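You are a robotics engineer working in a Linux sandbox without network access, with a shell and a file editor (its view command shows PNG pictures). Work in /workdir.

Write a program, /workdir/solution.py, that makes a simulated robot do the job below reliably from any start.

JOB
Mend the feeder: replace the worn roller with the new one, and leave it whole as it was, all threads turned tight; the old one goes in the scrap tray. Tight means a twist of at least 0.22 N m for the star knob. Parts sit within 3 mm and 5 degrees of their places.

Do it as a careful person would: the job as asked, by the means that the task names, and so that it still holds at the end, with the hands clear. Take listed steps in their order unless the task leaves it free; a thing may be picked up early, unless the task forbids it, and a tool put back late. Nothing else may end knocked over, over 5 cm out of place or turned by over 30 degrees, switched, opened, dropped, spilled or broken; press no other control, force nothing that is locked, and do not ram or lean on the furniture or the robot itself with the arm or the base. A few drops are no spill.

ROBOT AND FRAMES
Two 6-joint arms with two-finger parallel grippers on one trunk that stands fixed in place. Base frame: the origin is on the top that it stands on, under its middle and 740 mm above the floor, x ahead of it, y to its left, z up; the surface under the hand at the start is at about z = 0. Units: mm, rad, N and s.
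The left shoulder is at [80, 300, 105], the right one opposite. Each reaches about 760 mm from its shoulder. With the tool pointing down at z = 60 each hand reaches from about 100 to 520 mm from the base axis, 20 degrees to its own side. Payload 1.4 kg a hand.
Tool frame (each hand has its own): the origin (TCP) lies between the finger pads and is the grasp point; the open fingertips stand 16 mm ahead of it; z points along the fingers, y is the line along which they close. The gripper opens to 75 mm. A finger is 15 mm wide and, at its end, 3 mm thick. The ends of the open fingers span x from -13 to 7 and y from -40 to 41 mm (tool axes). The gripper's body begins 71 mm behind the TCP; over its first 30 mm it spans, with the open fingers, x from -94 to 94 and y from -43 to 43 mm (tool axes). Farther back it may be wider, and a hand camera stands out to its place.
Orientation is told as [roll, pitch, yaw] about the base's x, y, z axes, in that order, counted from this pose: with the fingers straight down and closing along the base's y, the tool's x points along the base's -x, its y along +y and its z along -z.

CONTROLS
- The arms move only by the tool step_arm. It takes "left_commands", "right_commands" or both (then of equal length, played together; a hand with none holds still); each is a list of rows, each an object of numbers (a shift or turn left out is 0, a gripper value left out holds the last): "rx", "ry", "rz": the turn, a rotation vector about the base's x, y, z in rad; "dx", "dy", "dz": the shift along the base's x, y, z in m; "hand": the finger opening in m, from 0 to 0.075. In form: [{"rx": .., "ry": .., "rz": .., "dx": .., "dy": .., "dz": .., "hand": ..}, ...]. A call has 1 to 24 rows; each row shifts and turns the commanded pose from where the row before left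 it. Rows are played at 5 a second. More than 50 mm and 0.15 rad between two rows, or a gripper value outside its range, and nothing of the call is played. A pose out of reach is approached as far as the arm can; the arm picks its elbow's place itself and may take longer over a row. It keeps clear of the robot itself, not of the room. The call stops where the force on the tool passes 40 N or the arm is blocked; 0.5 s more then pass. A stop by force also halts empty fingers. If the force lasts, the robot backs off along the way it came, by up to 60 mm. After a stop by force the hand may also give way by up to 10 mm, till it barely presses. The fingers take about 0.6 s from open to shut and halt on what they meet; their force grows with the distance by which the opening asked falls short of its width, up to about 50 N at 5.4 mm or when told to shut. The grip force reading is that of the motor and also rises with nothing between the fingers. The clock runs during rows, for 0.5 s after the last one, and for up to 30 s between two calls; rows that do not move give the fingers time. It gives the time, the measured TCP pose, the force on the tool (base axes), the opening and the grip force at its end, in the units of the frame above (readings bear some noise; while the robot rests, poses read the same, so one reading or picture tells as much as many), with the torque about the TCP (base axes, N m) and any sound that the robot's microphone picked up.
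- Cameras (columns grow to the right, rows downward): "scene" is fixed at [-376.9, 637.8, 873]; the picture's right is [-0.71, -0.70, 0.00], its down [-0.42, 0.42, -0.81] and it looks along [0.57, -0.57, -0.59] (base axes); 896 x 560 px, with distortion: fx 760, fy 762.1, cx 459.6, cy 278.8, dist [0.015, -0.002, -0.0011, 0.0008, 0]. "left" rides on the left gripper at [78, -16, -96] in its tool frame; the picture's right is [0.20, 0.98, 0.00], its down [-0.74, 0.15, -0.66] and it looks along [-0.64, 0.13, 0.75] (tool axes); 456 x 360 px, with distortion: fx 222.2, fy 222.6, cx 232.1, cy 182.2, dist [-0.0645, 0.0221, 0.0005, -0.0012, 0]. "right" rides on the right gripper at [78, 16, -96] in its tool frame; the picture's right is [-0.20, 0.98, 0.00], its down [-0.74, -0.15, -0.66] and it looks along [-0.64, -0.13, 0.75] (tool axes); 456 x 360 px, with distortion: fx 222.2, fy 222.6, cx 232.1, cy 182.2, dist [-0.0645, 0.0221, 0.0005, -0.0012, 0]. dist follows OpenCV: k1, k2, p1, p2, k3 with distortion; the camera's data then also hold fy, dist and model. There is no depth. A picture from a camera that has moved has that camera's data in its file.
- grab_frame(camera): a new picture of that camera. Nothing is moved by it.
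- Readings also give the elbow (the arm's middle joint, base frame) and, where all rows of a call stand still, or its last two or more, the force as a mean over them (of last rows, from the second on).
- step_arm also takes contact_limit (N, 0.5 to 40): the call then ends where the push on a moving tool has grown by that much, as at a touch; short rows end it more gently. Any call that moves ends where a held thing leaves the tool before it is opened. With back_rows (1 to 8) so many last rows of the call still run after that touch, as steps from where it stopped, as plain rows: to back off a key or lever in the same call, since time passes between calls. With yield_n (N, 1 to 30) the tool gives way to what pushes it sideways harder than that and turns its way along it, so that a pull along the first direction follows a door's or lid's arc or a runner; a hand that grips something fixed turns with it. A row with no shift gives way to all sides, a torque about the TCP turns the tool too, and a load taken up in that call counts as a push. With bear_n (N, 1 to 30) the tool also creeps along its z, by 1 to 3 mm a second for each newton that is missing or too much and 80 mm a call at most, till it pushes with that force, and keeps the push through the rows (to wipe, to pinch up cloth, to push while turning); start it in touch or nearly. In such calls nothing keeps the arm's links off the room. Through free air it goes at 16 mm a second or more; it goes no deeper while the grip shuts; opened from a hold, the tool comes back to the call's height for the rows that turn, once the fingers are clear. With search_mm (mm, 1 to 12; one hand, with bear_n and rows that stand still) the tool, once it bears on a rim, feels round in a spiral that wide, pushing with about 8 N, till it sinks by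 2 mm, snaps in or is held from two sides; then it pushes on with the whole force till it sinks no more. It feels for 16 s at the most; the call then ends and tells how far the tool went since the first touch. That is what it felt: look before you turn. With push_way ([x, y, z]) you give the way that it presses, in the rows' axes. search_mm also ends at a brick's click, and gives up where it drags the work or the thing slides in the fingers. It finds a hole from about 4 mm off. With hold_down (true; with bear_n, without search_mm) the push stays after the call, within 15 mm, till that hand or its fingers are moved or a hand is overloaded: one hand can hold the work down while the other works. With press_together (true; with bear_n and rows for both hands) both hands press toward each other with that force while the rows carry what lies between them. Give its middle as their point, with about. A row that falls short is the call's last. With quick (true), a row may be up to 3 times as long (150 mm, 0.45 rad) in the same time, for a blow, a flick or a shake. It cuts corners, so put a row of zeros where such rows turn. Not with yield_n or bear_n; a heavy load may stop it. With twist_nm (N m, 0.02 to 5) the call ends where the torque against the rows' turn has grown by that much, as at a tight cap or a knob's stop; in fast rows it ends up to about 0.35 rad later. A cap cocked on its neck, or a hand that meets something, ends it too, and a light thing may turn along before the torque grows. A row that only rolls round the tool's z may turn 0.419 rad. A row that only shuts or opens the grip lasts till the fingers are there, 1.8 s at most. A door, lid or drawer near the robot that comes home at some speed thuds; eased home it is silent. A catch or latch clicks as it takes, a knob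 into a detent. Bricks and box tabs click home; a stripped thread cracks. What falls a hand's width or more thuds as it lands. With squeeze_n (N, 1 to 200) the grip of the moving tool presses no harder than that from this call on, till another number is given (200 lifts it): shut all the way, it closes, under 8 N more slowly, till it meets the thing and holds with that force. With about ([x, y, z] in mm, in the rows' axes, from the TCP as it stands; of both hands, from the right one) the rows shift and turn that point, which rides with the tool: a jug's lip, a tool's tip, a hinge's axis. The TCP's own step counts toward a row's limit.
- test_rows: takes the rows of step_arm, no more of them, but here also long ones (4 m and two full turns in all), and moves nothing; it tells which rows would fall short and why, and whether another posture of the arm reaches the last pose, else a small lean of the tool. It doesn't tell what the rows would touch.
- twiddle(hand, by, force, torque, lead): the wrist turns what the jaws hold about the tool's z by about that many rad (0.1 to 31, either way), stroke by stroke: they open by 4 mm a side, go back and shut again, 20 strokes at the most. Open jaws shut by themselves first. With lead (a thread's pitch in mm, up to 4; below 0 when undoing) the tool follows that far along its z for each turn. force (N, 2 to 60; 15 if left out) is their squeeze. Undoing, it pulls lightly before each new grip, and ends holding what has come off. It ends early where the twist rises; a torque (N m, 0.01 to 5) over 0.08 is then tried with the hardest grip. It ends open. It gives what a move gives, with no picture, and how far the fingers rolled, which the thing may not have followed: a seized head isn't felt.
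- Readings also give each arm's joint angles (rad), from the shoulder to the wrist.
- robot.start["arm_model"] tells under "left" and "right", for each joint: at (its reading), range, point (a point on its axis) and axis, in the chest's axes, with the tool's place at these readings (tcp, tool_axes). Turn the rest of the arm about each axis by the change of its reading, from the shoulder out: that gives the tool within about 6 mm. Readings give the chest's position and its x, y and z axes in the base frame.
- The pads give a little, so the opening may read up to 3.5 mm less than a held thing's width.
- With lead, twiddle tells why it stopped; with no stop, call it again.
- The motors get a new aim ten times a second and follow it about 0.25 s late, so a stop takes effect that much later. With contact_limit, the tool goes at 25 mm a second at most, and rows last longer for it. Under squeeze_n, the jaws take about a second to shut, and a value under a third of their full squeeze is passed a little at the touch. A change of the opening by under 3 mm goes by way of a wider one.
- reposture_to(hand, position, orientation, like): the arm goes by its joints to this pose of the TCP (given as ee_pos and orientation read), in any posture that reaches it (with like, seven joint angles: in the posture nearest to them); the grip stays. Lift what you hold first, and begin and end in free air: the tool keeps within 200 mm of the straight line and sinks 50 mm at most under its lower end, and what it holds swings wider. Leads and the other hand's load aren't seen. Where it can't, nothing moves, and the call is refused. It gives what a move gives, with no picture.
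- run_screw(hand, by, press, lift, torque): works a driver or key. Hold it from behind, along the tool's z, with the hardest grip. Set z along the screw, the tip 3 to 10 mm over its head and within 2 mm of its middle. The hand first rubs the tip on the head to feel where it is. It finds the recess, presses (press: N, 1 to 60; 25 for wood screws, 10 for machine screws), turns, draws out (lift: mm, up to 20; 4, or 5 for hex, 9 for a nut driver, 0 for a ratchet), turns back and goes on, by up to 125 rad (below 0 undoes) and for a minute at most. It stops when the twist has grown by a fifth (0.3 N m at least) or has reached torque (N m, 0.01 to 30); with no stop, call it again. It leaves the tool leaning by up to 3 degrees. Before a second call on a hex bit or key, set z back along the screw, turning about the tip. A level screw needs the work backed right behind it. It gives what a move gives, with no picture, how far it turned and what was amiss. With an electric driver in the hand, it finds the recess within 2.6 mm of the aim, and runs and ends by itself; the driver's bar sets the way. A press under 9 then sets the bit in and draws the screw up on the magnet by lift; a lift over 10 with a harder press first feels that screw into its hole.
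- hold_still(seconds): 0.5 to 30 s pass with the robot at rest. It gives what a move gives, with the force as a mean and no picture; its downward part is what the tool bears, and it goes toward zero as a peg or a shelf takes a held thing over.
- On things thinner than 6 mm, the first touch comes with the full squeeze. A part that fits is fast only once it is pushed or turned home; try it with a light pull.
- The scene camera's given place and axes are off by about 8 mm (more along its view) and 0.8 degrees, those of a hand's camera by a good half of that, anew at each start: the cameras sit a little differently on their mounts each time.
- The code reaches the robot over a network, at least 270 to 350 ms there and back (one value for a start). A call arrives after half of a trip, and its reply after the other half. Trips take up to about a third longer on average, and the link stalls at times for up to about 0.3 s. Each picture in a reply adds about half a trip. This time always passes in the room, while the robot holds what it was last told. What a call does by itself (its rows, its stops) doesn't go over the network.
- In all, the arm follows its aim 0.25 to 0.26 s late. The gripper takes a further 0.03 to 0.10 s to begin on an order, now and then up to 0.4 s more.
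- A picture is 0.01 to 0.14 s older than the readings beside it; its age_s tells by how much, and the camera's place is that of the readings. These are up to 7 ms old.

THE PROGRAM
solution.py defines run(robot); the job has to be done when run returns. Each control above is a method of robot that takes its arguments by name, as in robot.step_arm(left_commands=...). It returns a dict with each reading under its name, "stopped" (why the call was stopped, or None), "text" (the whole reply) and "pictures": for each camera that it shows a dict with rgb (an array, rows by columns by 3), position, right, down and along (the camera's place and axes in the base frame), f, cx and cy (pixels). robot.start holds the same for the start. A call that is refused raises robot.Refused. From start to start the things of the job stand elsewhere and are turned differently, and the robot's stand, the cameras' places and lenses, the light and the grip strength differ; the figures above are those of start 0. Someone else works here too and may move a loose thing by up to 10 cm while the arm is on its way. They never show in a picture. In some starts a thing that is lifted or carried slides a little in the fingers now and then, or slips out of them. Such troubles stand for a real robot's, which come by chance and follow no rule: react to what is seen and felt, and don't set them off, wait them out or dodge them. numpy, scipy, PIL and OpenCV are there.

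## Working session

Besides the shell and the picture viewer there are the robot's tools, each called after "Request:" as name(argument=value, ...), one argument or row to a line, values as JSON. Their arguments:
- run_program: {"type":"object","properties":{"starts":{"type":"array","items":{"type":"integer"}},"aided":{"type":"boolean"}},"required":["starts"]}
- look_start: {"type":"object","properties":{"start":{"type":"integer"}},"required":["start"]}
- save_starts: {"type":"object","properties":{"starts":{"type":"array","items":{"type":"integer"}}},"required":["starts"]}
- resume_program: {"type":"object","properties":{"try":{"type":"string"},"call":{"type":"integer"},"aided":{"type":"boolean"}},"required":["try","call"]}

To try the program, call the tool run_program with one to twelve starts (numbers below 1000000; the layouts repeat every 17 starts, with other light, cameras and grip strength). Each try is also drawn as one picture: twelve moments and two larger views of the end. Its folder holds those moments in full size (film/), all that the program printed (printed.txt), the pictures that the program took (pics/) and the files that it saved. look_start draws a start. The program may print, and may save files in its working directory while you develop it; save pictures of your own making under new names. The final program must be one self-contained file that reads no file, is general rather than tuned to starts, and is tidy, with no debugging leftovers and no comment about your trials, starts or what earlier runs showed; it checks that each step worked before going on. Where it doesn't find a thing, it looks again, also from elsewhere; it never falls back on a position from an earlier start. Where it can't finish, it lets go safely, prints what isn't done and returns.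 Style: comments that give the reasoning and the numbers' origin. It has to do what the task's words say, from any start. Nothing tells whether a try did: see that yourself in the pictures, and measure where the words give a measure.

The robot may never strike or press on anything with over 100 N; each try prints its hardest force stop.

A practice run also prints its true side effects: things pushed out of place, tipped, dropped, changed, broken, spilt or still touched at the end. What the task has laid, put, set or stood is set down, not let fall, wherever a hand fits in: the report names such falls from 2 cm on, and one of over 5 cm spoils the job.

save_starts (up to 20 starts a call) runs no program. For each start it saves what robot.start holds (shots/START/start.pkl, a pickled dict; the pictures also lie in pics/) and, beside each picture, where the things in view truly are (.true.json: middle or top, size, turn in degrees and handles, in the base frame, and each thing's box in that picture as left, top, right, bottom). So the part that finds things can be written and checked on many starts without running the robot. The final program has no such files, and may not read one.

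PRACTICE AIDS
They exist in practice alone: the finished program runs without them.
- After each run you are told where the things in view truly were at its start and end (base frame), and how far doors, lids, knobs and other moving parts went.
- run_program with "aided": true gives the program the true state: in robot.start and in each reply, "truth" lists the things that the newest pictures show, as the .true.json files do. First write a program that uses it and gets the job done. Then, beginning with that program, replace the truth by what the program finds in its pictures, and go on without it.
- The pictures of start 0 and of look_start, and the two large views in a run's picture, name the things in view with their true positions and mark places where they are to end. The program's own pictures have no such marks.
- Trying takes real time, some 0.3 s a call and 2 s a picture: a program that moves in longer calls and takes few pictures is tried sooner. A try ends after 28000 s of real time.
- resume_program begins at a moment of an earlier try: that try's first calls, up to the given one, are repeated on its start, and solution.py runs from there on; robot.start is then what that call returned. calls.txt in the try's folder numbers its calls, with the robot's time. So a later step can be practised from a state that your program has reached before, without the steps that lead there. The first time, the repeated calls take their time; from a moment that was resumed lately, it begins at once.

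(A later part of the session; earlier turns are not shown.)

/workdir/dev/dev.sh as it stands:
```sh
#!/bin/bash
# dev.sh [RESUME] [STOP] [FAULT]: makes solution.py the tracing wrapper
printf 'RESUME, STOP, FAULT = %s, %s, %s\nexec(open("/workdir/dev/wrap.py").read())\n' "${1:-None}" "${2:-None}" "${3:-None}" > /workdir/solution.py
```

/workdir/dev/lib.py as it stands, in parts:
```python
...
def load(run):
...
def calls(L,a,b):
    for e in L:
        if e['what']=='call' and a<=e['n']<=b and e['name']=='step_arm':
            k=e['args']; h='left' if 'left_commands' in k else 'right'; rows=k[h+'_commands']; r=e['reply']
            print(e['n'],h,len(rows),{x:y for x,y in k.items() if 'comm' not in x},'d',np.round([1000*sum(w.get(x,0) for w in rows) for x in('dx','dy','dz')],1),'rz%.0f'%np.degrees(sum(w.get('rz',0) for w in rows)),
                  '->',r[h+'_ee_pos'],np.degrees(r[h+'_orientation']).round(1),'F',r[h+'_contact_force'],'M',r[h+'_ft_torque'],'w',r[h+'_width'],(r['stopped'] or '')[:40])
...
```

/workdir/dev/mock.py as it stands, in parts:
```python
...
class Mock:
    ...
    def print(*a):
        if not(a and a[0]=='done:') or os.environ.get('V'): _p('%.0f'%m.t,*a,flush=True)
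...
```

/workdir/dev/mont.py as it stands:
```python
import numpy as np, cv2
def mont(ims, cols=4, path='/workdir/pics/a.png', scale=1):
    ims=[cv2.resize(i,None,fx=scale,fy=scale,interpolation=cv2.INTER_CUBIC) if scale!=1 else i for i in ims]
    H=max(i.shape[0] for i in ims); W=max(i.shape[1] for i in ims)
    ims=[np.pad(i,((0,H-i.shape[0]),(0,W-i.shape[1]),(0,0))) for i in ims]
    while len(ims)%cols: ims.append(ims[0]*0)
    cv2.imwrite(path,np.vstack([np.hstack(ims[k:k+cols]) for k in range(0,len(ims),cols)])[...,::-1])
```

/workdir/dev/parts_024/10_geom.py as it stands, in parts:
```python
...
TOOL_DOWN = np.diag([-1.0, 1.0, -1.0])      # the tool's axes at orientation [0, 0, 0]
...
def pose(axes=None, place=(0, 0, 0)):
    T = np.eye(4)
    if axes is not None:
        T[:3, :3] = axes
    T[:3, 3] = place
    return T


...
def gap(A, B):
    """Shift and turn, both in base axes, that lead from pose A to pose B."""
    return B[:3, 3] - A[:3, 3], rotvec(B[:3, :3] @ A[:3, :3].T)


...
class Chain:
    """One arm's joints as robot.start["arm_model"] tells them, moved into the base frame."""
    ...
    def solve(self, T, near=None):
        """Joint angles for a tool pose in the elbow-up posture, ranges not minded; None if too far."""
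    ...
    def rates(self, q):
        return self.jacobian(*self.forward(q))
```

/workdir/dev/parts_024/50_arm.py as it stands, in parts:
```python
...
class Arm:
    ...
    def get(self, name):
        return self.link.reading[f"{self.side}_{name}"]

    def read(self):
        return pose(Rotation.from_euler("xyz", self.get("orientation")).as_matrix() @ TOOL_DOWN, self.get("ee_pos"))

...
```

```bash
cd /workdir; ls runs | tr '\n' ' '; ls runs/017_start26; cat dev/spy.py; grep -n -B3 -A25 'line_up' runs/017_start27/trace.txt | sed -n 1,120p | cut -c1-200
```

```text
002_start1 003_start9 004_start0 004_start13 004_start16 004_start5 004_start7 004_start8 005_start9 006_start9 007_start9 008_start9 009_start9 010_start9 011_start9 012_start9 013_start0 013_start1 013_start3 013_start6 014_start19 014_start21 014_start22 014_start24 015_start25 015_start26 015_start27 015_start28 017_start26 017_start27 017_start28 017_start29 018_start28 019_start0 020_start28 021_start28 022_start0 023_start28 024_start30 024_start31 024_start32 024_start33 calls.txt
film
film.png
first.pkl
log.pkl
pics
printed.txt
solution.py
state_112.pkl
state_128.pkl
state_150.pkl
state_16.pkl
state_172.pkl
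state_189.pkl
state_226.pkl
state_46.pkl
state_77.pkl
state_96.pkl
trace.txt
# development only: traces the job's steps
import functools
def _brief(x):
    if isinstance(x,Arm): return x.side
    if isinstance(x,Item): return x.name
    if isinstance(x,np.ndarray) and x.shape==(4,4): return f'<{x[:3,3].round(1).tolist()} y{np.degrees(yaw_of(x)):.0f} t{np.degrees(min(tilt_of(x),np.pi-tilt_of(x))):.0f}>'
    if isinstance(x,Winder): return f'W({x.arm.side},{x.lean},{np.degrees(x.half):.0f})'
    if isinstance(x,(tuple,)): return '('+','.join(_brief(y) for y in x)+')'
    if isinstance(x,(float,np.floating)): return f'{x:.2f}'
    if isinstance(x,(int,bool,str,np.bool_)) or x is None: return str(x)
    if isinstance(x,np.ndarray) and x.size<7: return str(x.round(1))
    return '_'
def _trace(cls,name,extra=None):
    f=getattr(cls,name)
    @functools.wraps(f)
    def g(self,*a,**k):
        t=time.process_time(); r=f(self,*a,**k)
        print('  ',name,*[_brief(x) for x in a],'->',_brief(r),extra(self,r,*a) if extra else '','%.1fs'%(time.process_time()-t) if time.process_time()-t>1.5 else '')
        return r
    setattr(cls,name,g)
for c,ns in ((Scout,'calibrate search locate inspect track'),(Handler,'plan plan_awkward drag take put insert push_to line_up feel_around carry'),(Fitter,'winder sight_knob start_thread'),(Winder,'pulls_off wring')):
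    for n in ns.split(): _trace(c,n)
95-405 #165      look left fixed 0.95/256 moved [-2.   0.9 -0.3] [ 0.1  0.3 -0. ] held 0.92 [-0.77  0.32 -0.13 -0.03  0.04 -0.01]
96-410 #170      look left fixed 0.97/257 moved [ 0.6 -0.7 -0.4] [-0.1 -0.1  0. ] held 0.92 [-0.76  0.32 -0.15 -0.04  0.04 -0.  ]
97-416 #175      look left fixed 0.97/268 moved [-0.2  0.   0.3] [-0.  0. -0.] held 0.92 [-0.77  0.32 -0.14 -0.03  0.05 -0.01]
98:416 #175    line_up left <[371.4, 50.1, 22.0] y-105 t0> -> None  
99-418 #176    push_to left <[371.4, 50.1, 22.0] y-105 t0> 89.00 2 -> True  
100-422 #177    push_to left <[371.4, 50.1, 22.0] y-105 t0> 22.00 6 -> True  
101-425 #179    insert left -> None  
102-425 #179 done: put on the new roller
103-425 #179   STATE 6 call 179
104-425 #179    plan collar _ _ None -> (left,<[0.0, 0.0, 20.0] y-45 t0>)  
105-428 #181      look left fixed 0.87/272 moved [ 0.8  0.5 -0.1] [ 0.1 -0.1 -0.2]
106-428 #181    track collar _ -> True  
107-432 #183      look left fixed 0.75/135 moved [ 0.  -1.3 -0.4] [-0.  -0.1 -0.2]
108-432 #183    track collar _ -> True  
109-440 #190      look left fixed 0.80/190 moved [ 0.2  0.1 -0.5] [-0. -0.  0.] held 1.00 [ 0.69  0.17 -0.13 -0.    0.05  0.  ]
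110-440 #190    take left collar <[0.0, 0.0, 20.0] y-45 t0> -> None  
111-444 #191    carry left _ -> (_,<[371.4, 50.1, 64.0] y-0 t0>)  
112-444 #192      look left fixed 0.94/603 moved [ 0.2 -0.8 -0.3] [-0.1 -0.1 -0.1] held 0.93 [ 0.6   0.28 -0.01 -0.    0.02  0.  ]
113-450 #197      look left fixed 0.95/593 moved [-0.9  1.5 -0.2] [0.2 0.3 0. ] held 0.98 [ 0.53  0.26 -0.01 -0.    0.03  0.  ]
114-454 #201      look left fixed 0.95/589 moved [0.7 0.7 0. ] [0.  0.  0.1] held 1.00 [ 0.46  0.27  0.06 -0.    0.02 -0.  ]
115:454 #201    line_up left <[371.4, 50.1, 64.0] y-0 t0> -> None  
116-456 #202    push_to left <[371.4, 50.1, 64.0] y-0 t0> 89.00 2 -> True  
117-458 #203    push_to left <[371.4, 50.1, 64.0] y-0 t0> 64.00 6 -> True  
118-461 #205    insert left -> None  
119-461 #205 done: put on the collar
120-461 #205   STATE 7 call 205
121-461 #205    plan bar _ _ None -> (left,<[0.0, 0.0, 19.0] y180 t0>)  
122-464 #207      look left fixed 0.96/350 moved [-0.8  0.2 -0.1] [0.1 0.1 0.2]
123-464 #207    track bar _ -> True  
124-468 #209      look left fixed 0.83/241 moved [1.2 0.1 0.7] [-0.  -0.2 -0.2]
125-468 #209    track bar _ -> True  
126-473 #213      look left fixed 0.89/289 moved [-0.3 -0.7 -0.8] [-0.1  0.   0.1] held 0.98 [-0.02  0.19 -0.06  0.    0.48 -0.04]
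127-473 #213    take left bar <[0.0, 0.0, 19.0] y180 t0> -> None  
128-477 #214    carry left _ -> (_,<[371.4, 50.1, 83.0] y91 t0>)  
129-477 #215      look left fixed 0.96/139 moved [ 0.6  0.3 -0.3] [0.1 0.  0. ] held 0.82 [-0.02  0.14 -0.18  0.    0.52 -0.04]
130-482 #220      look left fixed 0.80/157 moved [-1.  -0.4 -0.2] [-0.   0.2  0. ] held 0.77 [ 0.02  0.14 -0.42 -0.    0.47 -0.02]
131:482 #220    line_up left <[371.4, 50.1, 83.0] y91 t0> -> None  
132-484 #221    push_to left <[371.4, 50.1, 83.0] y91 t0> 101.50 2 -> True  
133-486 #222    push_to left <[371.4, 50.1, 83.0] y91 t0> 83.00 6 -> True  
134-489 #224    insert left -> None  
135-489 #224 done: put on the bar
136-489 #224   STATE 8 call 224
137-489 #224    winder right knob -> W(right,0.17,90)  
138-489 #224    plan right knob _ _ _ -> (right,<[-1.7, 0.0, 23.9] y-0 t10>)  
139-502 #228      look right fixed 0.80/121 moved [ 0.2 -0.3  0.1] [ 0.1 -0.  -0.1]
140-502 #228    track right knob _ -> True  
141-505 #230      look right fixed 0.67/56 moved [ 0.2 -0.3  0. ] [0.  0.1 0. ]
142-505 #230    track right knob _ -> True  
143-511 #234      look right fixed 0.73/100 moved [ 0.1 -0.6 -0. ] [ 0.1 -0.  -0.1] held 0.37 [-0.24 -0.18 -0.11  0.    0.    0.11]
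144-511 #234    take right right knob <[-1.7, 0.0, 23.9] y-0 t10> -> None  2.1s
145-517 #235    carry right _ -> (_,<[373.0, -64.9, 97.0] y63 t0>)  
146-517 #236      look right fixed 0.95/357 moved [ 0.8 -0.4 -0.6] [ 0.   0.2 -0.1] held 0.84 [ 1.05 -0.15  0.55  0.   -0.11  0.14]
147-522 #241      look right fixed 0.91/341 moved [ 0.6 -0.6 -0.1] [0. 0. 0.] held 0.92 [ 1.16 -0.25  0.61 -0.   -0.    0.12]
148:522 #241    line_up right <[373.0, -64.9, 97.0] y63 t0> -> None  
149-531 #245    pulls_off -> False  
150-531 #245    start_thread W(right,0.17,90) -> None  
151-609 #259    STOP stopped in row 12 (right hand): the torque grew by the amount asked; the commanded pose is now the measured one
152-612 #261    wring 0.46 -> True  
153-614 #264      look right fixed 0.92/488 moved [-0.5  1.   0.2] [0.  0.1 0.1]
154-614 #264    sight_knob W(right,0.17,90) -> 96.92  
155-614 #264 done: put on the right knob
156-614 #264   STATE 9 call 264
157-614 #264    winder left knob -> W(left,0,90)  
158-614 #264    plan left knob _ _ _ -> (left,<[0.0, 0.0, 24.0] y-0 t0>)  
159-627 #268      look left fixed 0.64/117 moved [0.2 1.3 0.5] [ 0.  -0.   0.1]
160-627 #268    track left knob _ -> True  
161-631 #270      look left fixed 0.57/78 moved [-0.3  0.6 -0.3] [-0.  -0.1  0. ]
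162-631 #270    track left knob _ -> True  
163-639 #277      look left fixed 0.59/96 moved [ 0.  -0.  -0.6] [-0.1  0.   0. ] held 0.49 [-1.08  0.03 -0.07  0.    0.09 -0.2 ]
164-639 #277    take left left knob <[0.0, 0.0, 24.0] y-0 t0> -> None  2.4s
165-643 #278    carry left _ -> (_,<[369.8, 165.1, 97.0] y2 t0>)  
166-643 #279      look left fixed 0.97/435 moved [ 1.4 -0.4  0.3] [0.3 0.4 0.1] held 0.71 [-1.   -0.07 -0.14  0.    0.06 -0.19]
167-649 #284      look left fixed 0.96/440 moved [ 0.3 -0.1  0.2] [0.1 0.1 0.1] held 0.73 [-1.01 -0.04 -0.19 -0.    0.04 -0.05]
168:649 #284    line_up left <[369.8, 165.1, 97.0] y2 t0> -> None  
169-659 #288    pulls_off -> False  
170-659 #288    start_thread W(left,0,90) -> None  
171-739 #302    STOP stopped in row 12 (left hand): the torque grew by the amount asked; the commanded pose is now the measured one
172-744 #305    wring 0.46 -> True  
173-746 #308      look left fixed 0.93/461 moved [-0.1 -0.2  0.6] [ 0.2  0.3 -0.1]
174-746 #308    sight_knob W(left,0,90) -> 98.03  
175-746 #308 done: put on the left knob
176-752 #309 END real 1377 cpu 42
```

```bash
cd /workdir; cat > dev/t_steer.py <<'E'
exec(open('/workdir/dev/lib.py').read())
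np.set_printoptions(precision=1,suppress=True,linewidth=220,floatmode='fixed',sign=' ')
def seq(run,show=None):
    L=load(run); st=L[0]['start']; out=[]
    ch={h:Chain(st['arm_model'][h],np.array(st['chest position'])) for h in('left','right')}
    rd=lambda r,h: pose(Rotation.from_euler('xyz',r[h+'_orientation']).as_matrix()@TOOL_DOWN,r[h+'_ee_pos'])
    prev=st
    for e in L:
        if e['what']!='call' or e['name']!='step_arm': continue
        k=e['args']; h='left' if 'left_commands' in k else 'right'; rows=k[h+'_commands']; r=e['reply']
        q0=np.array(prev[h+'_joint angles'])[ch[h].used]; q1=np.array(r[h+'_joint angles'])[ch[h].used]
        tw=np.array([[1000*w.get(x,0) for x in('dx','dy','dz')]+[w.get(x,0) for x in('rx','ry','rz')] for w in rows]).sum(0)
        J=ch[h].rates(q0); dq=np.linalg.solve(J,tw); got=np.linalg.solve(J,np.concatenate(gap(rd(prev,h),rd(r,h))))
        out.append((e['n'],h,len(rows),[x for x in k if 'comm' not in x],dq*1000,got*1000,tw,ch[h].room(q1)))
        prev=r
    return out
if __name__=='__main__':
    for n,h,m,opt,dq,got,tw,room in seq(sys.argv[1]):
        if int(sys.argv[2])<=n<=int(sys.argv[3]): print(n,h[0],m,'cmd',dq,'got',got,'diff',dq-got,opt,'%.3f'%room)
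E
python3 dev/t_steer.py 017_start27 158 225
```

```text
159 l 18 cmd [1095.3 -229.7  -57.8  271.7   -4.2 -654.5] got [1115.9 -264.2  -40.7  238.0    6.2 -621.5] diff [-20.6  34.5 -17.1  33.6 -10.3 -33.0] [] 0.052
161 l 1 cmd [ -8.0 -29.5  70.9 -15.2   8.0 -15.1] got [ -2.2  -7.5  62.2   2.1   4.6 -16.7] diff [ -5.8 -22.0   8.7 -17.3   3.4   1.6] [] 0.049
162 l 1 cmd [ -0.9  -5.9 -21.5  -9.6  -8.6   1.4] got [ -5.8 -10.7 -18.6  -3.2  -5.5  -3.6] diff [ 4.8  4.8 -2.9 -6.4 -3.1  5.0] [] 0.052
163 l 1 cmd [ 9.9 21.6 27.2 -6.3  9.1 11.6] got [ 6.4  3.7 28.8 -1.4  4.5  4.2] diff [ 3.5 18.0 -1.7 -4.8  4.6  7.5] [] 0.056
164 l 1 cmd [ -6.6   0.7 -31.6  -4.7  -7.4   0.7] got [ -5.4   1.3 -30.5  -2.0  -2.4   0.7] diff [-1.3 -0.6 -1.1 -2.7 -4.9  0.0] [] 0.056
166 l 1 cmd [ 7.5  1.5 23.6 -5.8  8.4 -1.1] got [ 5.7  3.0 16.1 -4.3  2.1  0.1] diff [ 1.7 -1.5  7.5 -1.5  6.3 -1.2] [] 0.058
167 l 1 cmd [ -8.3  -1.7 -22.5  -1.4   0.4  -1.2] got [ -4.6  -0.8 -17.5   2.8   1.5  -1.0] diff [-3.7 -0.9 -5.0 -4.1 -1.1 -0.2] [] 0.058
168 l 1 cmd [ 1.3 -1.1 25.4 -4.3 -1.2 -0.1] got [  1.5  -0.3  33.3 -18.9  -0.0   1.0] diff [-0.2 -0.9 -7.9 14.6 -1.2 -1.1] [] 0.075
169 l 1 cmd [ -0.2  -1.8 -36.3  20.6  -1.1  -1.1] got [ -2.8  -0.8 -37.1  24.4  -2.2  -2.3] diff [ 2.6 -1.0  0.8 -3.8  1.1  1.2] [] 0.052
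171 l 1 cmd [  7.5 -21.3  34.9 -16.5   1.0   1.0] got [  6.3  -8.9  30.3 -13.7   1.0   5.0] diff [  1.1 -12.4   4.6  -2.9  -0.0  -3.9] [] 0.065
172 l 1 cmd [ -8.9  21.5 -25.2  10.3   0.1 -10.5] got [ -5.4   1.3 -20.4  10.0   0.2  -9.0] diff [-3.5 20.2 -4.8  0.3 -0.1 -1.5] [] 0.054
173 l 1 cmd [  6.6   2.6  26.1 -13.3  -0.0  11.8] got [ 4.3  2.4 13.2 -6.5 -0.3  6.0] diff [ 2.2  0.2 12.9 -6.8  0.3  5.8] [] 0.061
174 l 1 cmd [ -7.8   0.2 -17.3  -0.1   0.3  -0.9] got [-4.2  2.2 -1.7 -4.1  0.7 -1.1] diff [ -3.6  -2.0 -15.6   4.0  -0.4   0.2] [] 0.066
176 l 3 cmd [  1.7 -32.0  81.0 -50.4  -0.1   1.0] got [  0.3 -12.4  65.2 -50.6   0.9   2.2] diff [  1.4 -19.6  15.8   0.2  -0.9  -1.2] ['contact_limit'] 0.115
177 l 15 cmd [   2.1  -46.0  385.6 -322.9   -0.4    1.8] got [   3.0  -60.3  356.3 -302.4   -1.8    3.3] diff [ -1.0  14.3  29.4 -20.6   1.4  -1.6] ['contact_limit'] 0.386
178 l 2 cmd [ -0.4 -23.7 -25.9  19.5  -0.5   2.9] got [-1.7 -1.3 -4.0  5.3 -0.1 -1.7] diff [  1.3 -22.5 -21.9  14.2  -0.3   4.5] [] 0.382
179 l 1 cmd [-0.0 -0.0 -0.0  0.0  0.0  0.0] got [-0.6  1.1 -1.8  0.6  0.1  1.4] diff [ 0.6 -1.1  1.8 -0.6 -0.1 -1.4] [] 0.382
180 l 12 cmd [ 245.7 -387.1  567.5 -158.8   -4.1  807.1] got [ 249.4 -391.7  548.4 -143.8   10.7  812.5] diff [ -3.6   4.6  19.1 -14.9 -14.9  -5.4] [] 0.445
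182 l 3 cmd [ -13.2   48.5  173.5 -208.2  -16.5   31.9] got [  -6.7   32.5  167.8 -206.2   -6.3   31.2] diff [ -6.6  16.0   5.7  -2.0 -10.2   0.7] ['contact_limit'] 0.651
184 l 1 cmd [  6.2   6.2   6.4  -9.6  -6.0 -48.8] got [  1.0   7.5  13.2 -16.3 -10.3 -38.8] diff [  5.2  -1.3  -6.8   6.7   4.3 -10.0] [] 0.665
185 l 1 cmd [  0.5  -1.1 -22.1  13.4  10.9  -3.2] got [ -0.7   1.9 -16.5  14.1   4.8  -3.7] diff [ 1.3 -3.0 -5.6 -0.6  6.1  0.5] [] 0.653
186 l 1 cmd [  1.3 -20.0  24.5 -13.9   0.1   0.6] got [  1.1  -2.0  14.9 -14.8  -0.0  -2.9] diff [  0.1 -18.0   9.6   0.9   0.2   3.5] [] 0.667
187 l 1 cmd [  0.1  -1.2 -20.2  14.2   0.2  10.0] got [-0.5 -1.7 -7.7 12.3 -0.0  3.5] diff [  0.6   0.5 -12.5   1.9   0.2   6.6] [] 0.655
188 l 1 cmd [-0.0 -0.0  0.0  0.0 -0.0  0.0] got [ 0.9 -0.7 -0.1 -1.2  0.4  2.8] diff [-0.9  0.7  0.1  1.2 -0.4 -2.8] [] 0.655
189 l 2 cmd [ -0.1 -30.5 -49.3  79.2   0.3   1.9] got [  0.2 -31.7 -38.0  68.7   0.1   0.2] diff [ -0.3   1.2 -11.3  10.6   0.2   1.7] ['contact_limit'] 0.587
191 l 10 cmd [-472.0  171.0 -561.8  413.5   -4.2 -252.7] got [-471.7  148.1 -570.2  391.0   10.1 -249.2] diff [ -0.3  22.9   8.4  22.5 -14.3  -3.5] [] 0.063
193 l 1 cmd [  1.3 -29.8  83.3 -20.6  -9.4   0.4] got [-0.8 -2.2 64.1  2.7 -7.3 -0.9] diff [  2.1 -27.6  19.2 -23.3  -2.2   1.3] [] 0.061
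194 l 1 cmd [  7.1 -10.5   2.5 -15.0   9.9   1.3] got [ 5.8 -0.6 -5.9  3.2  4.8 -0.2] diff [  1.3  -9.9   8.4 -18.2   5.1   1.5] [] 0.059
195 l 1 cmd [ -8.6 -10.1   8.6 -18.3  -0.8   1.4] got [ -5.7 -11.8  11.8 -11.0  -0.7  -0.6] diff [-3.0  1.7 -3.2 -7.3 -0.1  2.0] [] 0.068
196 l 1 cmd [  7.0  18.9 -18.5  -7.2  -0.2   8.7] got [  3.4   1.0 -25.2  -6.0   2.6   7.6] diff [ 3.6 17.9  6.7 -1.1 -2.9  1.1] [] 0.073
198 l 1 cmd [ -0.2   0.1  35.7  -5.4  -8.5 -11.5] got [ 1.8  5.0 33.6 -6.4 -3.5 -4.2] diff [-2.1 -4.9  2.1  1.0 -5.0 -7.2] [] 0.080
199 l 1 cmd [ -7.0 -22.8 -26.8   0.8   1.2  -0.6] got [ -5.5  -8.1 -11.9  -2.8  -3.4  -2.5] diff [ -1.5 -14.7 -14.9   3.6   4.6   1.9] [] 0.080
200 l 1 cmd [ 8.5 19.9 -0.7 10.4 10.6  8.5] got [ 6.5 -0.6  1.3  0.9  7.4  4.5] diff [ 2.0 20.5 -2.0  9.5  3.2  4.0] [] 0.082
202 l 3 cmd [ -0.8 -27.9  81.4 -57.8  -3.1  -2.7] got [ -1.6  -5.6  64.6 -48.8  -1.6  -1.7] diff [  0.8 -22.3  16.9  -9.0  -1.5  -1.1] ['contact_limit'] 0.129
203 l 6 cmd [  -0.3  -22.0  153.1 -130.0   -0.2    0.2] got [   1.1  -35.8  142.4 -121.7    1.1    0.2] diff [-1.4 13.8 10.7 -8.4 -1.3 -0.0] ['contact_limit'] 0.244
204 l 2 cmd [  0.6 -10.9 -23.4  15.5   2.9   1.0] got [-0.8 -0.4 -5.9  7.4  0.1  1.2] diff [  1.5 -10.4 -17.4   8.1   2.7  -0.1] [] 0.237
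205 l 1 cmd [-0.0 -0.0 -0.0  0.0  0.0  0.0] got [-0.2  0.0 -6.0  6.0 -0.0 -0.2] diff [ 0.2 -0.0  6.0 -6.0  0.0  0.2] [] 0.232
206 l 9 cmd [ 209.1 -439.6  793.3 -339.0   -7.9 -558.6] got [ 204.5 -436.1  771.2 -325.2   -8.0 -558.6] diff [  4.7  -3.5  22.1 -13.9   0.0   0.0] [] 0.449
208 l 3 cmd [   6.8   48.4  159.5 -194.5   -0.4   14.1] got [   4.7   30.6  162.2 -192.3   -0.5    4.7] diff [ 2.1 17.8 -2.6 -2.2  0.1  9.4] ['contact_limit'] 0.639
210 l 1 cmd [  3.1   8.4   2.8 -12.6  -7.6   2.0] got [  4.7   6.2   8.7 -23.0  -3.8   3.0] diff [-1.6  2.2 -5.8 10.4 -3.8 -1.1] [] 0.663
211 l 1 cmd [-0.0 -0.0  0.0  0.0 -0.0  0.0] got [ 1.0  0.6 -0.4 -0.2  0.1  1.0] diff [-1.0 -0.6  0.4  0.2 -0.1 -1.0] [] 0.663
212 l 2 cmd [  2.0 -48.5 -54.9  70.8  -1.7   1.3] got [  2.9 -11.4 -39.7  54.7  -9.3   2.9] diff [ -0.9 -37.1 -15.1  16.1   7.6  -1.6] ['contact_limit'] 0.607
214 l 9 cmd [-241.7  120.0 -585.6  479.2    4.4 -251.6] got [-226.2  102.7 -595.9  475.1    3.0 -232.0] diff [-15.5  17.3  10.3   4.1   1.5 -19.7] [] 0.052
216 l 1 cmd [ -7.0 -33.2  85.0 -47.2   9.9 -10.0] got [ -6.2 -16.8  76.8 -34.9   6.2  -9.6] diff [ -0.8 -16.4   8.1 -12.3   3.7  -0.4] [] 0.087
217 l 1 cmd [ -0.8  -0.1 -21.3  -5.5  -8.2  -0.6] got [-3.3 -1.3 -7.7 -2.4 -1.2 -0.8] diff [  2.4   1.2 -13.7  -3.2  -7.0   0.1] [] 0.087
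218 l 1 cmd [ 7.4 18.8  0.6 -3.1 -1.1  0.2] got [ 3.4  6.6 -7.6 -0.4 -6.1 -6.3] diff [ 4.0 12.2  8.2 -2.7  5.0  6.5] [] 0.093
219 l 1 cmd [ -1.0 -22.0  23.7  -3.0  10.8  13.2] got [-1.3 -0.1  7.0 -1.2  4.5  5.3] diff [  0.3 -21.9  16.8  -1.7   6.3   8.0] [] 0.094
221 l 2 cmd [ -0.6 -14.9  62.5 -53.6   2.7   0.5] got [ -0.2  -3.2  54.0 -45.9   2.2   2.6] diff [ -0.5 -11.7   8.5  -7.7   0.5  -2.0] ['contact_limit'] 0.138
222 l 5 cmd [  0.5 -14.9 114.2 -98.9  -0.3   0.7] got [ -0.3 -27.8  97.8 -82.6   6.0   0.0] diff [  0.8  12.9  16.4 -16.3  -6.3   0.7] ['contact_limit'] 0.218
223 l 2 cmd [ -0.3  -3.7 -35.3  28.5   5.7   1.5] got [-0.2  0.9 -4.0  5.3  0.8  1.7] diff [ -0.2  -4.7 -31.2  23.3   4.9  -0.2] [] 0.215
224 l 1 cmd [-0.0 -0.0 -0.0  0.0  0.0  0.0] got [-0.1 -1.4 -6.1  2.7  6.5 -0.2] diff [ 0.1  1.4  6.1 -2.7 -6.5  0.2] [] 0.210
225 l 24 cmd [ -641.1 -1560.8  2215.5  -650.8    98.8  1504.6] got [ -650.3 -1574.1  2204.0  -650.1    98.9  1492.9] diff [ 9.1 13.3 11.5 -0.7 -0.1 11.7] [] 0.098
```

```bash
cd /workdir; dev/dev.sh; cat solution.py
```

```text
RESUME, STOP, FAULT = None, None, None
exec(open("/workdir/dev/wrap.py").read())
```

Request:
run_program(
  starts=[31,34,35,39],
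)

```text
start 31: the program ran to its end; ended at 867 s after 369 calls; force stops 0; side effects: none; picture: runs/025_start31/film.png
truly, at the start (base frame, mm): rubber roller middle [370.0, 110.0, 43.0], turned -90.0 degrees; brass collar middle [370.0, 110.0, 73.0], turned -90.0 degrees; new roller middle [273.0, 200.0, 21.0], turned -72.0 degrees; brass collar middle [370.0, 50.0, 73.0], turned -90.0 degrees; rubber roller middle [370.0, -10.0, 43.0], turned -90.0 degrees; brass collar middle [370.0, -10.0, 73.0], turned -90.0 degrees; bridge bar middle [370.0, 50.0, 90.0], turned -90.0 degrees; star knob middle [370.0, 165.0, 110.0], turned -90.0 degrees; star knob middle [370.0, -65.0, 110.0], turned -90.0 degrees; worn roller middle [370.0, 50.0, 43.0], turned -90.0 degrees; scrap tray top [416.0, -234.0, 4.0], turned -66.0 degrees; scrap tray middle [416.0, -234.0, 18.0], turned -66.0 degrees; leaflet middle [667.0, 106.0, 133.0], turned -88.0 degrees; edge band roll middle [700.0, -450.0, 11.0], turned -65.0 degrees
truly, at the end (base frame, mm): rubber roller middle [370.0, 110.0, 43.0], turned -90.0 degrees; brass collar middle [370.0, 110.0, 73.0], turned -90.0 degrees; new roller middle [370.0, 50.0, 43.0], turned -95.0 degrees; brass collar middle [370.0, 50.0, 73.0], turned -110.0 degrees; rubber roller middle [370.0, -10.0, 43.0], turned -90.0 degrees; brass collar middle [370.0, -10.0, 73.0], turned -90.0 degrees; bridge bar middle [369.0, 51.0, 90.0], turned -90.0 degrees; star knob middle [370.0, 165.0, 110.0], turned -27.0 degrees; worn roller middle [421.0, -231.0, 25.0], turned -136.0 degrees; scrap tray top [416.0, -234.0, 4.0], turned -66.0 degrees; scrap tray middle [416.0, -234.0, 18.0], turned -66.0 degrees
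142 #48 done: take off the left knob
282 #96 done: take off the right knob
317 #115 done: take off the bar
344 #132 done: take off the collar
384 #150 done: put the worn roller in the scrap tray
464 #199 the new roller does not go onto its seat
536 #248 done: put on the new roller
567 #268 done: put on the collar
595 #286 done: put on the bar
730 #326 done: put on the right knob
861 #368 done: put on the left knob
867 #369 END real 1120 cpu 57

start 34: the program ran to its end; ended at 769 s after 316 calls; force stops 0; side effects: none; picture: runs/025_start34/film.png
truly, at the start (base frame, mm): rubber roller middle [370.0, 10.0, 43.0], turned -90.0 degrees; brass collar middle [370.0, 10.0, 73.0], turned -90.0 degrees; new roller middle [387.0, 272.0, 21.0], turned 31.0 degrees; brass collar middle [370.0, -50.0, 73.0], turned -90.0 degrees; rubber roller middle [370.0, -110.0, 43.0], turned -90.0 degrees; brass collar middle [370.0, -110.0, 73.0], turned -90.0 degrees; bridge bar middle [370.0, -50.0, 90.0], turned -90.0 degrees; star knob middle [370.0, 65.0, 110.0], turned -90.0 degrees; star knob middle [370.0, -165.0, 110.0], turned -90.0 degrees; worn roller middle [370.0, -50.0, 43.0], turned -90.0 degrees; scrap tray top [395.0, -341.0, 4.0], turned -115.0 degrees; scrap tray middle [395.0, -341.0, 18.0], turned -115.0 degrees; leaflet middle [655.0, -90.0, 133.0], turned -72.0 degrees; edge band roll middle [700.0, -550.0, 11.0], turned -65.0 degrees
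truly, at the end (base frame, mm): rubber roller middle [370.0, 10.0, 43.0], turned -90.0 degrees; brass collar middle [370.0, 10.0, 73.0], turned -90.0 degrees; new roller middle [370.0, -50.0, 43.0], turned -41.0 degrees; brass collar middle [370.0, -50.0, 73.0], turned -138.0 degrees; rubber roller middle [370.0, -110.0, 43.0], turned -90.0 degrees; brass collar middle [370.0, -110.0, 73.0], turned -90.0 degrees; bridge bar middle [369.0, -50.0, 90.0], turned -90.0 degrees; star knob middle [370.0, 65.0, 110.0], turned 22.0 degrees; star knob middle [370.0, -165.0, 110.0], turned -37.0 degrees; worn roller middle [400.0, -343.0, 25.0], turned -165.0 degrees; scrap tray top [395.0, -341.0, 4.0], turned -115.0 degrees; scrap tray middle [395.0, -341.0, 18.0], turned -115.0 degrees
180 #65 done: take off the left knob
290 #97 done: take off the right knob
314 #113 done: take off the bar
342 #129 done: take off the collar
372 #145 done: put the worn roller in the scrap tray
410 #165 done: put on the new roller
450 #185 done: put on the collar
488 #214 done: put on the bar
621 #268 done: put on the right knob
761 #314 done: put on the left knob
769 #316 END real 1030 cpu 50

start 35: the program ran to its end; ended at 761 s after 308 calls; force stops 0; side effects: none; picture: runs/025_start35/film.png
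truly, at the start (base frame, mm): rubber roller middle [370.0, 110.0, 43.0], turned -90.0 degrees; new roller middle [203.0, 98.0, 21.0], turned 67.0 degrees; rubber roller middle [370.0, -10.0, 43.0], turned -90.0 degrees; bridge bar middle [370.0, 50.0, 90.0], turned -90.0 degrees; star knob middle [370.0, 165.0, 110.0], turned -90.0 degrees; star knob middle [370.0, -65.0, 110.0], turned -90.0 degrees; worn roller middle [370.0, 50.0, 43.0], turned -90.0 degrees; scrap tray top [246.0, -147.0, 4.0], turned -125.0 degrees; scrap tray middle [246.0, -147.0, 18.0], turned -125.0 degrees; leaflet middle [617.0, 115.0, 133.0], turned -94.0 degrees; edge band roll middle [700.0, -450.0, 11.0], turned -65.0 degrees
truly, at the end (base frame, mm): rubber roller middle [370.0, 110.0, 43.0], turned -90.0 degrees; brass collar middle [370.0, 110.0, 73.0], turned -90.0 degrees; new roller middle [370.0, 50.0, 43.0], turned -159.0 degrees; brass collar middle [370.0, 50.0, 73.0], turned 29.0 degrees; rubber roller middle [370.0, -10.0, 43.0], turned -90.0 degrees; brass collar middle [370.0, -10.0, 73.0], turned -90.0 degrees; bridge bar middle [370.0, 51.0, 90.0], turned -90.0 degrees; star knob middle [370.0, 165.0, 110.0], turned -26.0 degrees; star knob middle [370.0, -65.0, 110.0], turned -25.0 degrees; worn roller middle [244.0, -156.0, 25.0], turned 45.0 degrees; scrap tray top [246.0, -147.0, 4.0], turned -125.0 degrees; scrap tray middle [246.0, -147.0, 18.0], turned -125.0 degrees
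141 #48 done: take off the left knob
273 #94 done: take off the right knob
313 #116 done: take off the bar
342 #134 done: take off the collar
385 #152 done: put the worn roller in the scrap tray
419 #170 done: put on the new roller
451 #190 done: put on the collar
502 #227 done: put on the bar
631 #268 done: put on the right knob
754 #307 done: put on the left knob
760 #308 END real 1006 cpu 55

start 39: the program ran to its end; ended at 795 s after 316 calls; force stops 0; side effects: none; picture: runs/025_start39/film.png
truly, at the start (base frame, mm): rubber roller middle [370.0, 110.0, 43.0], turned -90.0 degrees; brass collar middle [370.0, 110.0, 73.0], turned -90.0 degrees; new roller middle [357.0, 286.0, 21.0], turned -131.0 degrees; brass collar middle [370.0, 50.0, 73.0], turned -90.0 degrees; rubber roller middle [370.0, -10.0, 43.0], turned -90.0 degrees; brass collar middle [370.0, -10.0, 73.0], turned -90.0 degrees; bridge bar middle [370.0, 50.0, 90.0], turned -90.0 degrees; star knob middle [370.0, 165.0, 110.0], turned -90.0 degrees; star knob middle [370.0, -65.0, 110.0], turned -90.0 degrees; worn roller middle [370.0, 50.0, 43.0], turned -90.0 degrees; scrap tray top [206.0, -167.0, 4.0], turned -107.0 degrees; scrap tray middle [206.0, -167.0, 18.0], turned -107.0 degrees; leaflet middle [604.0, 96.0, 133.0], turned -82.0 degrees; edge band roll middle [700.0, -450.0, 11.0], turned -65.0 degrees
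truly, at the end (base frame, mm): rubber roller middle [370.0, 110.0, 43.0], turned -90.0 degrees; brass collar middle [370.0, 110.0, 73.0], turned -90.0 degrees; new roller middle [370.0, 50.0, 43.0], turned -60.0 degrees; brass collar middle [370.0, 50.0, 73.0], turned -75.0 degrees; rubber roller middle [370.0, -10.0, 43.0], turned -90.0 degrees; brass collar middle [370.0, -10.0, 73.0], turned -90.0 degrees; bridge bar middle [370.0, 50.0, 90.0], turned -90.0 degrees; star knob middle [370.0, 165.0, 110.0], turned -147.0 degrees; star knob middle [370.0, -65.0, 110.0], turned -144.0 degrees; worn roller middle [206.0, -164.0, 25.0], turned -136.0 degrees; scrap tray top [206.0, -167.0, 4.0], turned -107.0 degrees; scrap tray middle [206.0, -167.0, 18.0], turned -107.0 degrees
148 #47 done: take off the left knob
292 #95 done: take off the right knob
328 #115 done: take off the bar
356 #134 done: take off the collar
391 #155 done: put the worn roller in the scrap tray
427 #175 done: put on the new roller
455 #192 done: put on the collar
488 #216 done: put on the bar
633 #263 done: put on the right knob
659 #271 the left knob was not where it had been
788 #315 done: put on the left knob
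795 #316 END real 1044 cpu 57
```

```bash
cd /workdir; grep -n 'STATE' runs/025_start31/trace.txt; awk -F'#' '{split($2,a," "); if (a[1]>=150 && a[1]<=248) print}' runs/025_start31/trace.txt | cut -c1-190; python3 - <<'E'
exec(open('/workdir/dev/lib.py').read())
L=load('025_start31'); calls(L,156,200)
E
```

```text
10:38 #17   STATE 0 call 17
25:142 #48   STATE 1 call 48
45:282 #96   STATE 2 call 96
57:317 #115   STATE 3 call 115
69:344 #132   STATE 4 call 132
82:384 #150   STATE 5 call 150
140:536 #248   STATE 6 call 248
155:567 #268   STATE 7 call 268
170:595 #286   STATE 8 call 286
189:730 #326   STATE 9 call 326
384 #150      look right fixed 0.58/49 moved [ 0.7 -0.6 -0.1] [-0.  -0.1 -0.2]
384 #150    track worn roller _ -> True  
384 #150    put right <[428.7, -230.5, 3.7] y-45 t0> -> None  
384 #150 done: put the worn roller in the scrap tray
384 #150   STATE 5 call 150
384 #150    plan new roller _ _ None -> (left,<[0.0, 0.0, 37.0] y-75 t0>)  
396 #153      look left fixed 0.92/181 moved [ 0.5 -0.6  0.5] [-0.1 -0.1  0.1]
396 #153    track new roller _ -> True  
399 #155      look left fixed 0.90/124 moved [-0.   0.4 -0.1] [0.  0.  0.1]
405 #159      look left fixed 0.93/147 moved [-0.2 -0.9  0.1] [-0.  -0.  -0.1] held 0.90 [ 0.39  0.5   0.15 -0.03  0.15 -0.03]
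405 #159    take left new roller <[0.0, 0.0, 37.0] y-75 t0> -> None  
409 #160    carry left _ -> (_,<[372.6, 49.9, 22.0] y-15 t0>)  
409 #161      look left fixed 0.97/251 moved [ 1.4 -0.6 -0.3] [-0.1 -0.2  0.1] held 0.89 [ 0.37  0.53  0.09 -0.03 -0.   -0.04]
410 #163      look left fixed 0.97/278 moved [-0.6 -1.2 -0.1] [-0.1  0.  -0.2] held 0.90 [ 0.35  0.56  0.21 -0.03  0.09 -0.06]
416 #168      look left fixed 0.96/274 moved [ 0.1  0.3 -0.3] [-0. -0.  0.] held 0.90 [ 0.37  0.52  0.22 -0.03  0.13 -0.06]
419 #172      look left fixed 0.95/277 moved [-0.9  1.4 -0.8] [0.1 0.2 0. ] held 0.90 [ 0.31  0.54  0.24 -0.02  0.17 -0.08]
424 #177      look left fixed 0.97/277 moved [ 1.  -1.3  0.3] [-0.1 -0.1 -0. ] held 0.90 [ 0.29  0.55  0.28 -0.02  0.09 -0.05]
426 #178    line_up left <[372.6, 49.9, 22.0] y-15 t0> -> None  
433 #180    feel_around left <[372.6, 49.9, 87.0] y-15 t0> -> None  
434 #181    push_to left <[372.6, 49.9, 22.0] y-15 t0> 89.00 2 -> False  
436 #183      look left fixed 0.95/259 moved [ 0.5  0.9 -0.1] [ 0.  -0.   0.1] held 0.90 [ 0.31  0.57  0.24 -0.04  0.03 -0.05]
441 #188      look left fixed 0.95/273 moved [-0.5 -1.4  0.4] [-0.1 -0.  -0.1] held 0.90 [ 0.32  0.57  0.24 -0.03  0.1  -0.04]
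443 #190      look left fixed 0.96/275 moved [-0.3 -0.3 -0.1] [-0. -0. -0.] held 0.90 [ 0.38  0.55  0.2  -0.03  0.14 -0.09]
443 #190    line_up left <[372.6, 49.9, 22.0] y-15 t0> -> None  
451 #192    feel_around left <[372.6, 49.9, 87.0] y-15 t0> -> None  
452 #193    push_to left <[372.6, 49.9, 22.0] y-15 t0> 89.00 2 -> False  
453 #195      look left fixed 0.95/273 moved [ 0.1  2.2 -0.7] [0.2 0.1 0.1] held 0.90 [ 0.37  0.54  0.2  -0.02  0.06 -0.05]
453 #195    line_up left <[372.6, 49.9, 22.0] y-15 t0> -> None  
461 #197    feel_around left <[372.6, 49.9, 87.0] y-15 t0> -> None  
462 #198    push_to left <[372.6, 49.9, 22.0] y-15 t0> 89.00 2 -> False  
464 #199 the new roller does not go onto its seat
468 #201    carry left _ -> (_,<[165.0, 120.0, 0.0] y15 t0>)  
468 #202      look left fixed 0.79/159 moved [0.4 0.9 0.1] [ 0.2 -0.1  0. ] held 0.92 [ 0.38  0.48  0.18 -0.02 -0.02 -0.04]
477 #208      look left fixed 0.87/155 moved [ 0.3 -0.2 -0.1] [-0.1 -0.  -0.1]
477 #208    track new roller _ -> True  
477 #208    put left <[165.0, 120.0, 0.0] y15 t0> -> None  
477 #209    plan new roller _ _ None -> (left,<[0.0, 0.0, 37.0] y-75 t0>)  
479 #211      look left fixed 0.82/149 moved [-0.6 -0.1 -0.5] [ 0.1  0.1 -0.1]
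479 #211    track new roller _ -> True  
482 #213      look left fixed 0.89/98 moved [ 0.3 -0.3  0.1] [-0.  -0.  -0.1]
489 #218      look left fixed 0.83/131 moved [-0.1 -0.5 -0.1] [-0.   0.  -0.1] held 0.92 [ 0.34  0.41  0.27 -0.04  0.4   0.03]
489 #218    take left new roller <[0.0, 0.0, 37.0] y-75 t0> -> None  
493 #219    carry left _ -> (_,<[372.6, 49.9, 22.0] y-15 t0>)  
493 #220      look left fixed 0.95/244 moved [ 0.4 -2.  -0.2] [-0.2 -0.1 -0.1] held 0.90 [ 0.3   0.52  0.26 -0.06  0.3  -0.01]
497 #224      look left fixed 0.95/274 moved [ 0.1 -0.2 -0.2] [-0.  -0.1 -0.1] held 0.92 [ 0.25  0.53  0.4  -0.07  0.37 -0.03]
497 #224    line_up left <[372.6, 49.9, 22.0] y-15 t0> -> None  
505 #226    feel_around left <[372.6, 49.9, 87.0] y-15 t0> -> None  
506 #227    push_to left <[372.6, 49.9, 22.0] y-15 t0> 89.00 2 -> False  
508 #229      look left fixed 0.95/257 moved [ 0.5  1.1 -0.3] [0.  0.  0.1] held 0.92 [ 0.25  0.52  0.39 -0.06  0.29 -0.03]
510 #232      look left fixed 0.96/279 moved [0.7 0.5 0.1] [-0.  -0.1  0.1] held 0.93 [ 0.23  0.51  0.4  -0.06  0.38 -0.05]
510 #232    line_up left <[372.6, 49.9, 22.0] y-15 t0> -> None  
518 #234    feel_around left <[372.6, 49.9, 87.0] y-15 t0> -> None  
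519 #235    push_to left <[372.6, 49.9, 22.0] y-15 t0> 89.00 2 -> False  
521 #237      look left fixed 0.95/272 moved [-0.1 -0.1 -0.2] [0.  0.1 0. ] held 0.92 [ 0.28  0.53  0.39 -0.06  0.35 -0.07]
525 #241      look left fixed 0.95/267 moved [-0.7 -1.3  0.4] [-0.1  0.  -0.1] held 0.92 [ 0.18  0.55  0.43 -0.04  0.18 -0.04]
525 #242      look left fixed 0.95/269 moved [-0.1 -0.1  0. ] [ 0.  -0.  -0.1] held 0.92 [ 0.23  0.55  0.41 -0.05  0.31 -0.05]
528 #244      look left fixed 0.94/272 moved [-0.2  0.1 -0. ] [-0.  0.  0.] held 0.92 [ 0.25  0.53  0.35 -0.05  0.23 -0.05]
528 #244    line_up left <[372.6, 49.9, 22.0] y-15 t0> -> None  
530 #245    push_to left <[372.6, 49.9, 22.0] y-15 t0> 89.00 2 -> True  
534 #246    push_to left <[372.6, 49.9, 22.0] y-15 t0> 22.00 6 -> True  
536 #248    insert left -> None  3.1s
536 #248 done: put on the new roller
536 #248   STATE 6 call 248
536 #248    plan collar _ _ None -> (left,<[0.0, 0.0, 20.0] y-30 t0>)  
156 left 1 {} d [-0.4  0.7 -5.3] rz3 -> [273.5, 186.2, 36.3] [  1.2  -3.5 -79.2] F [0.9, -0.4, 1.9] M [0.07, 0.02, -0.01] w 66.0 
157 left 1 {} d [0. 0. 0.] rz0 -> [273.0, 186.2, 36.0] [  1.1  -3.3 -79. ] F [-1.1, 0.7, 0.6] M [-0.05, -0.03, -0.07] w 47.1 
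158 left 2 {'contact_limit': 30} d [ 3.1 -1.5 26.9] rz0 -> [272.9, 186.1, 56.2] [  1.1  -3.5 -78.6] F [0.2, 0.3, -3.4] M [-0.05, -0.03, 0.0] w 47.1 
160 left 10 {} d [  95.  -151.2   83.8] rz-17 -> [371.8, 30.7, 144.1] [  3.2  -5.1 -95.4] F [-5.3, 6.0, -5.3] M [-0.16, -0.14, -0.01] w 47.1 
162 left 1 {} d [-3.6  8.4 -4.9] rz0 -> [368.4, 36.1, 136.1] [  1.6  -3.9 -95.1] F [-3.0, 3.4, -3.3] M [-0.18, -0.15, -0.01] w 47.1 
164 left 1 {} d [1.3 0.5 3.8] rz0 -> [369.6, 36.8, 136.8] [  1.9  -3.8 -95.1] F [-2.9, 2.4, -4.0] M [-0.16, -0.11, 0.04] w 47.1 
165 left 1 {} d [-1.8  1.6 -4. ] rz0 -> [368.6, 38.1, 134.5] [  1.5  -3.4 -95. ] F [4.4, -4.9, 2.2] M [-0.07, -0.03, 0.02] w 47.1 
166 left 1 {} d [ 1.1 -1.5  5.4] rz-0 -> [369.6, 37.5, 135.9] [  1.7  -3.6 -95.3] F [-5.3, 4.3, -6.3] M [-0.19, -0.14, 0.05] w 47.1 
167 left 1 {} d [-2.1  0.9 -3.1] rz1 -> [369.5, 36.3, 137.3] [  1.9  -3.8 -95.1] F [1.5, -2.0, 0.5] M [-0.15, -0.09, -0.03] w 47.1 
169 left 1 {} d [-1.9  1.9 -0.5] rz-0 -> [367.4, 38.8, 134.0] [  1.2  -3.3 -94.9] F [2.6, -2.6, -0.5] M [-0.12, -0.11, 0.0] w 47.1 
170 left 1 {} d [ 4.5 -4.7  6. ] rz-1 -> [370.1, 36.5, 139.7] [  2.3  -4.  -95.1] F [-4.5, 3.8, -5.1] M [-0.11, -0.14, 0.02] w 47.1 
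171 left 1 {} d [ -4.8   2.5 -13. ] rz-0 -> [368.4, 36.6, 136.9] [  1.7  -3.8 -95.3] F [2.8, -3.4, 1.5] M [-0.15, -0.08, 0.0] w 47.1 
173 left 1 {} d [ 2.5 -1.   0.8] rz1 -> [366.8, 37.9, 134.2] [  1.3  -3.3 -95.2] F [-6.3, 7.3, -4.3] M [-0.08, -0.12, -0.03] w 47.1 
174 left 1 {} d [ 3.6 -3.   6.9] rz0 -> [371.6, 33.4, 138.0] [  2.4  -4.2 -95.2] F [1.8, -0.7, -1.3] M [-0.13, -0.06, 0.05] w 47.1 
175 left 1 {} d [-3.4  3.7  2.5] rz0 -> [370.4, 35.6, 136.1] [  1.9  -3.8 -95.1] F [3.2, -3.9, -0.9] M [-0.16, -0.1, 0.0] w 47.1 
176 left 1 {} d [-1.   0.3  1.4] rz-0 -> [369.5, 36.2, 137.4] [  1.9  -3.8 -95.1] F [2.0, -1.9, -1.0] M [-0.16, -0.12, -0.02] w 47.1 
178 left 1 {} d [-2.1  1.9 -0.1] rz-0 -> [368.0, 37.3, 137.0] [  1.7  -3.6 -94.9] F [2.2, -1.2, -1.0] M [-0.18, -0.13, -0.04] w 47.1 
179 left 3 {'contact_limit': 20} d [  1.8  -1.7 -11. ] rz-0 -> [365.7, 39.0, 132.2] [  1.4  -3.1 -95. ] F [4.1, -5.0, 3.1] M [0.01, 0.07, 0.0] w 47.1 
180 left 24 {} d [-0.1 -2.7 -2.9] rz-0 -> [363.1, 41.2, 132.2] [  0.9  -2.7 -95.6] F [-5.1, 4.8, -4.7] M [-0.05, 0.01, -0.04] w 47.1 
181 left 1 {'contact_limit': 20} d [ 0. -0.  0.] rz0 -> [363.2, 41.1, 132.3] [  0.9  -2.7 -95.6] F [-3.0, 3.9, -2.8] M [-0.04, -0.06, -0.01] w 47.1 
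182 left 1 {'contact_limit': 30} d [-0.9  1.1 20.4] rz0 -> [368.4, 35.4, 144.8] [  3.   -4.3 -95.7] F [5.8, -5.1, 0.9] M [-0.14, -0.06, -0.03] w 47.1 
184 left 1 {} d [  0.9   0.8 -14.4] rz1 -> [368.8, 36.3, 139.5] [  2.1  -4.2 -95.3] F [-4.1, 3.5, -2.8] M [-0.15, -0.19, -0.02] w 47.1 
185 left 1 {} d [-2.2 -0.2 -5.7] rz-0 -> [368.0, 36.5, 132.2] [  1.2  -3.2 -95.1] F [0.7, -1.0, -1.2] M [-0.16, -0.11, -0.02] w 47.1 
186 left 1 {} d [-0.3 -0.1 11.3] rz-0 -> [366.0, 36.8, 134.1] [  1.3  -3.2 -95.2] F [1.7, -0.7, -2.0] M [-0.13, -0.13, -0.04] w 47.1 
187 left 1 {} d [ 5.1 -0.6  0.1] rz-0 -> [369.2, 36.3, 137.3] [  2.   -3.7 -95.1] F [-1.9, 2.0, -3.4] M [-0.15, -0.12, 0.01] w 47.1 
189 left 1 {} d [-1.9  2.3  2.2] rz-0 -> [369.2, 37.0, 138.1] [  2.   -3.8 -95.1] F [3.2, -4.4, -0.5] M [-0.14, -0.15, 0.02] w 47.1 
191 left 3 {'contact_limit': 20} d [ -0.2   0.1 -12.5] rz-0 -> [365.0, 40.8, 132.2] [  1.2  -3.1 -95. ] F [4.9, -6.5, 3.0] M [0.03, 0.03, 0.03] w 47.1 
192 left 24 {} d [-0.3 -2.7 -2.9] rz0 -> [364.5, 41.3, 131.3] [  0.9  -3.  -95.2] F [-4.9, 5.3, -3.4] M [-0.07, -0.03, -0.06] w 47.1 
193 left 1 {'contact_limit': 20} d [ 0. -0.  0.] rz0 -> [364.6, 41.3, 131.3] [  0.9  -3.  -95.2] F [-3.6, 3.1, -3.1] M [-0.05, -0.02, -0.04] w 47.1 
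194 left 1 {'contact_limit': 30} d [-0.2  0.6 14. ] rz0 -> [369.3, 36.0, 139.6] [  2.3  -4.  -95.4] F [5.6, -5.2, 1.6] M [-0.07, -0.04, 0.0] w 47.1 
196 left 3 {'contact_limit': 20} d [ -1.3   0.1 -16.9] rz0 -> [366.1, 39.9, 131.2] [  0.9  -2.9 -95.1] F [-1.5, 0.9, 0.9] M [-0.05, 0.0, -0.05] w 47.1 
197 left 24 {} d [ 0.9 -0.9  3.6] rz-0 -> [366.4, 37.6, 131.1] [  1.5  -3.5 -95.6] F [-0.7, 1.4, -1.6] M [-0.09, -0.01, -0.04] w 47.1 
198 left 1 {'contact_limit': 20} d [0. 0. 0.] rz-0 -> [366.4, 37.6, 131.2] [  1.5  -3.5 -95.6] F [-0.2, 0.8, -1.2] M [-0.06, -0.04, 0.0] w 47.1 
199 left 1 {'contact_limit': 30} d [-1.   1.  20.5] rz-0 -> [367.4, 37.0, 142.4] [  2.4  -4.2 -95.2] F [2.4, -1.9, -2.4] M [-0.12, -0.12, -0.05] w 47.1 
```

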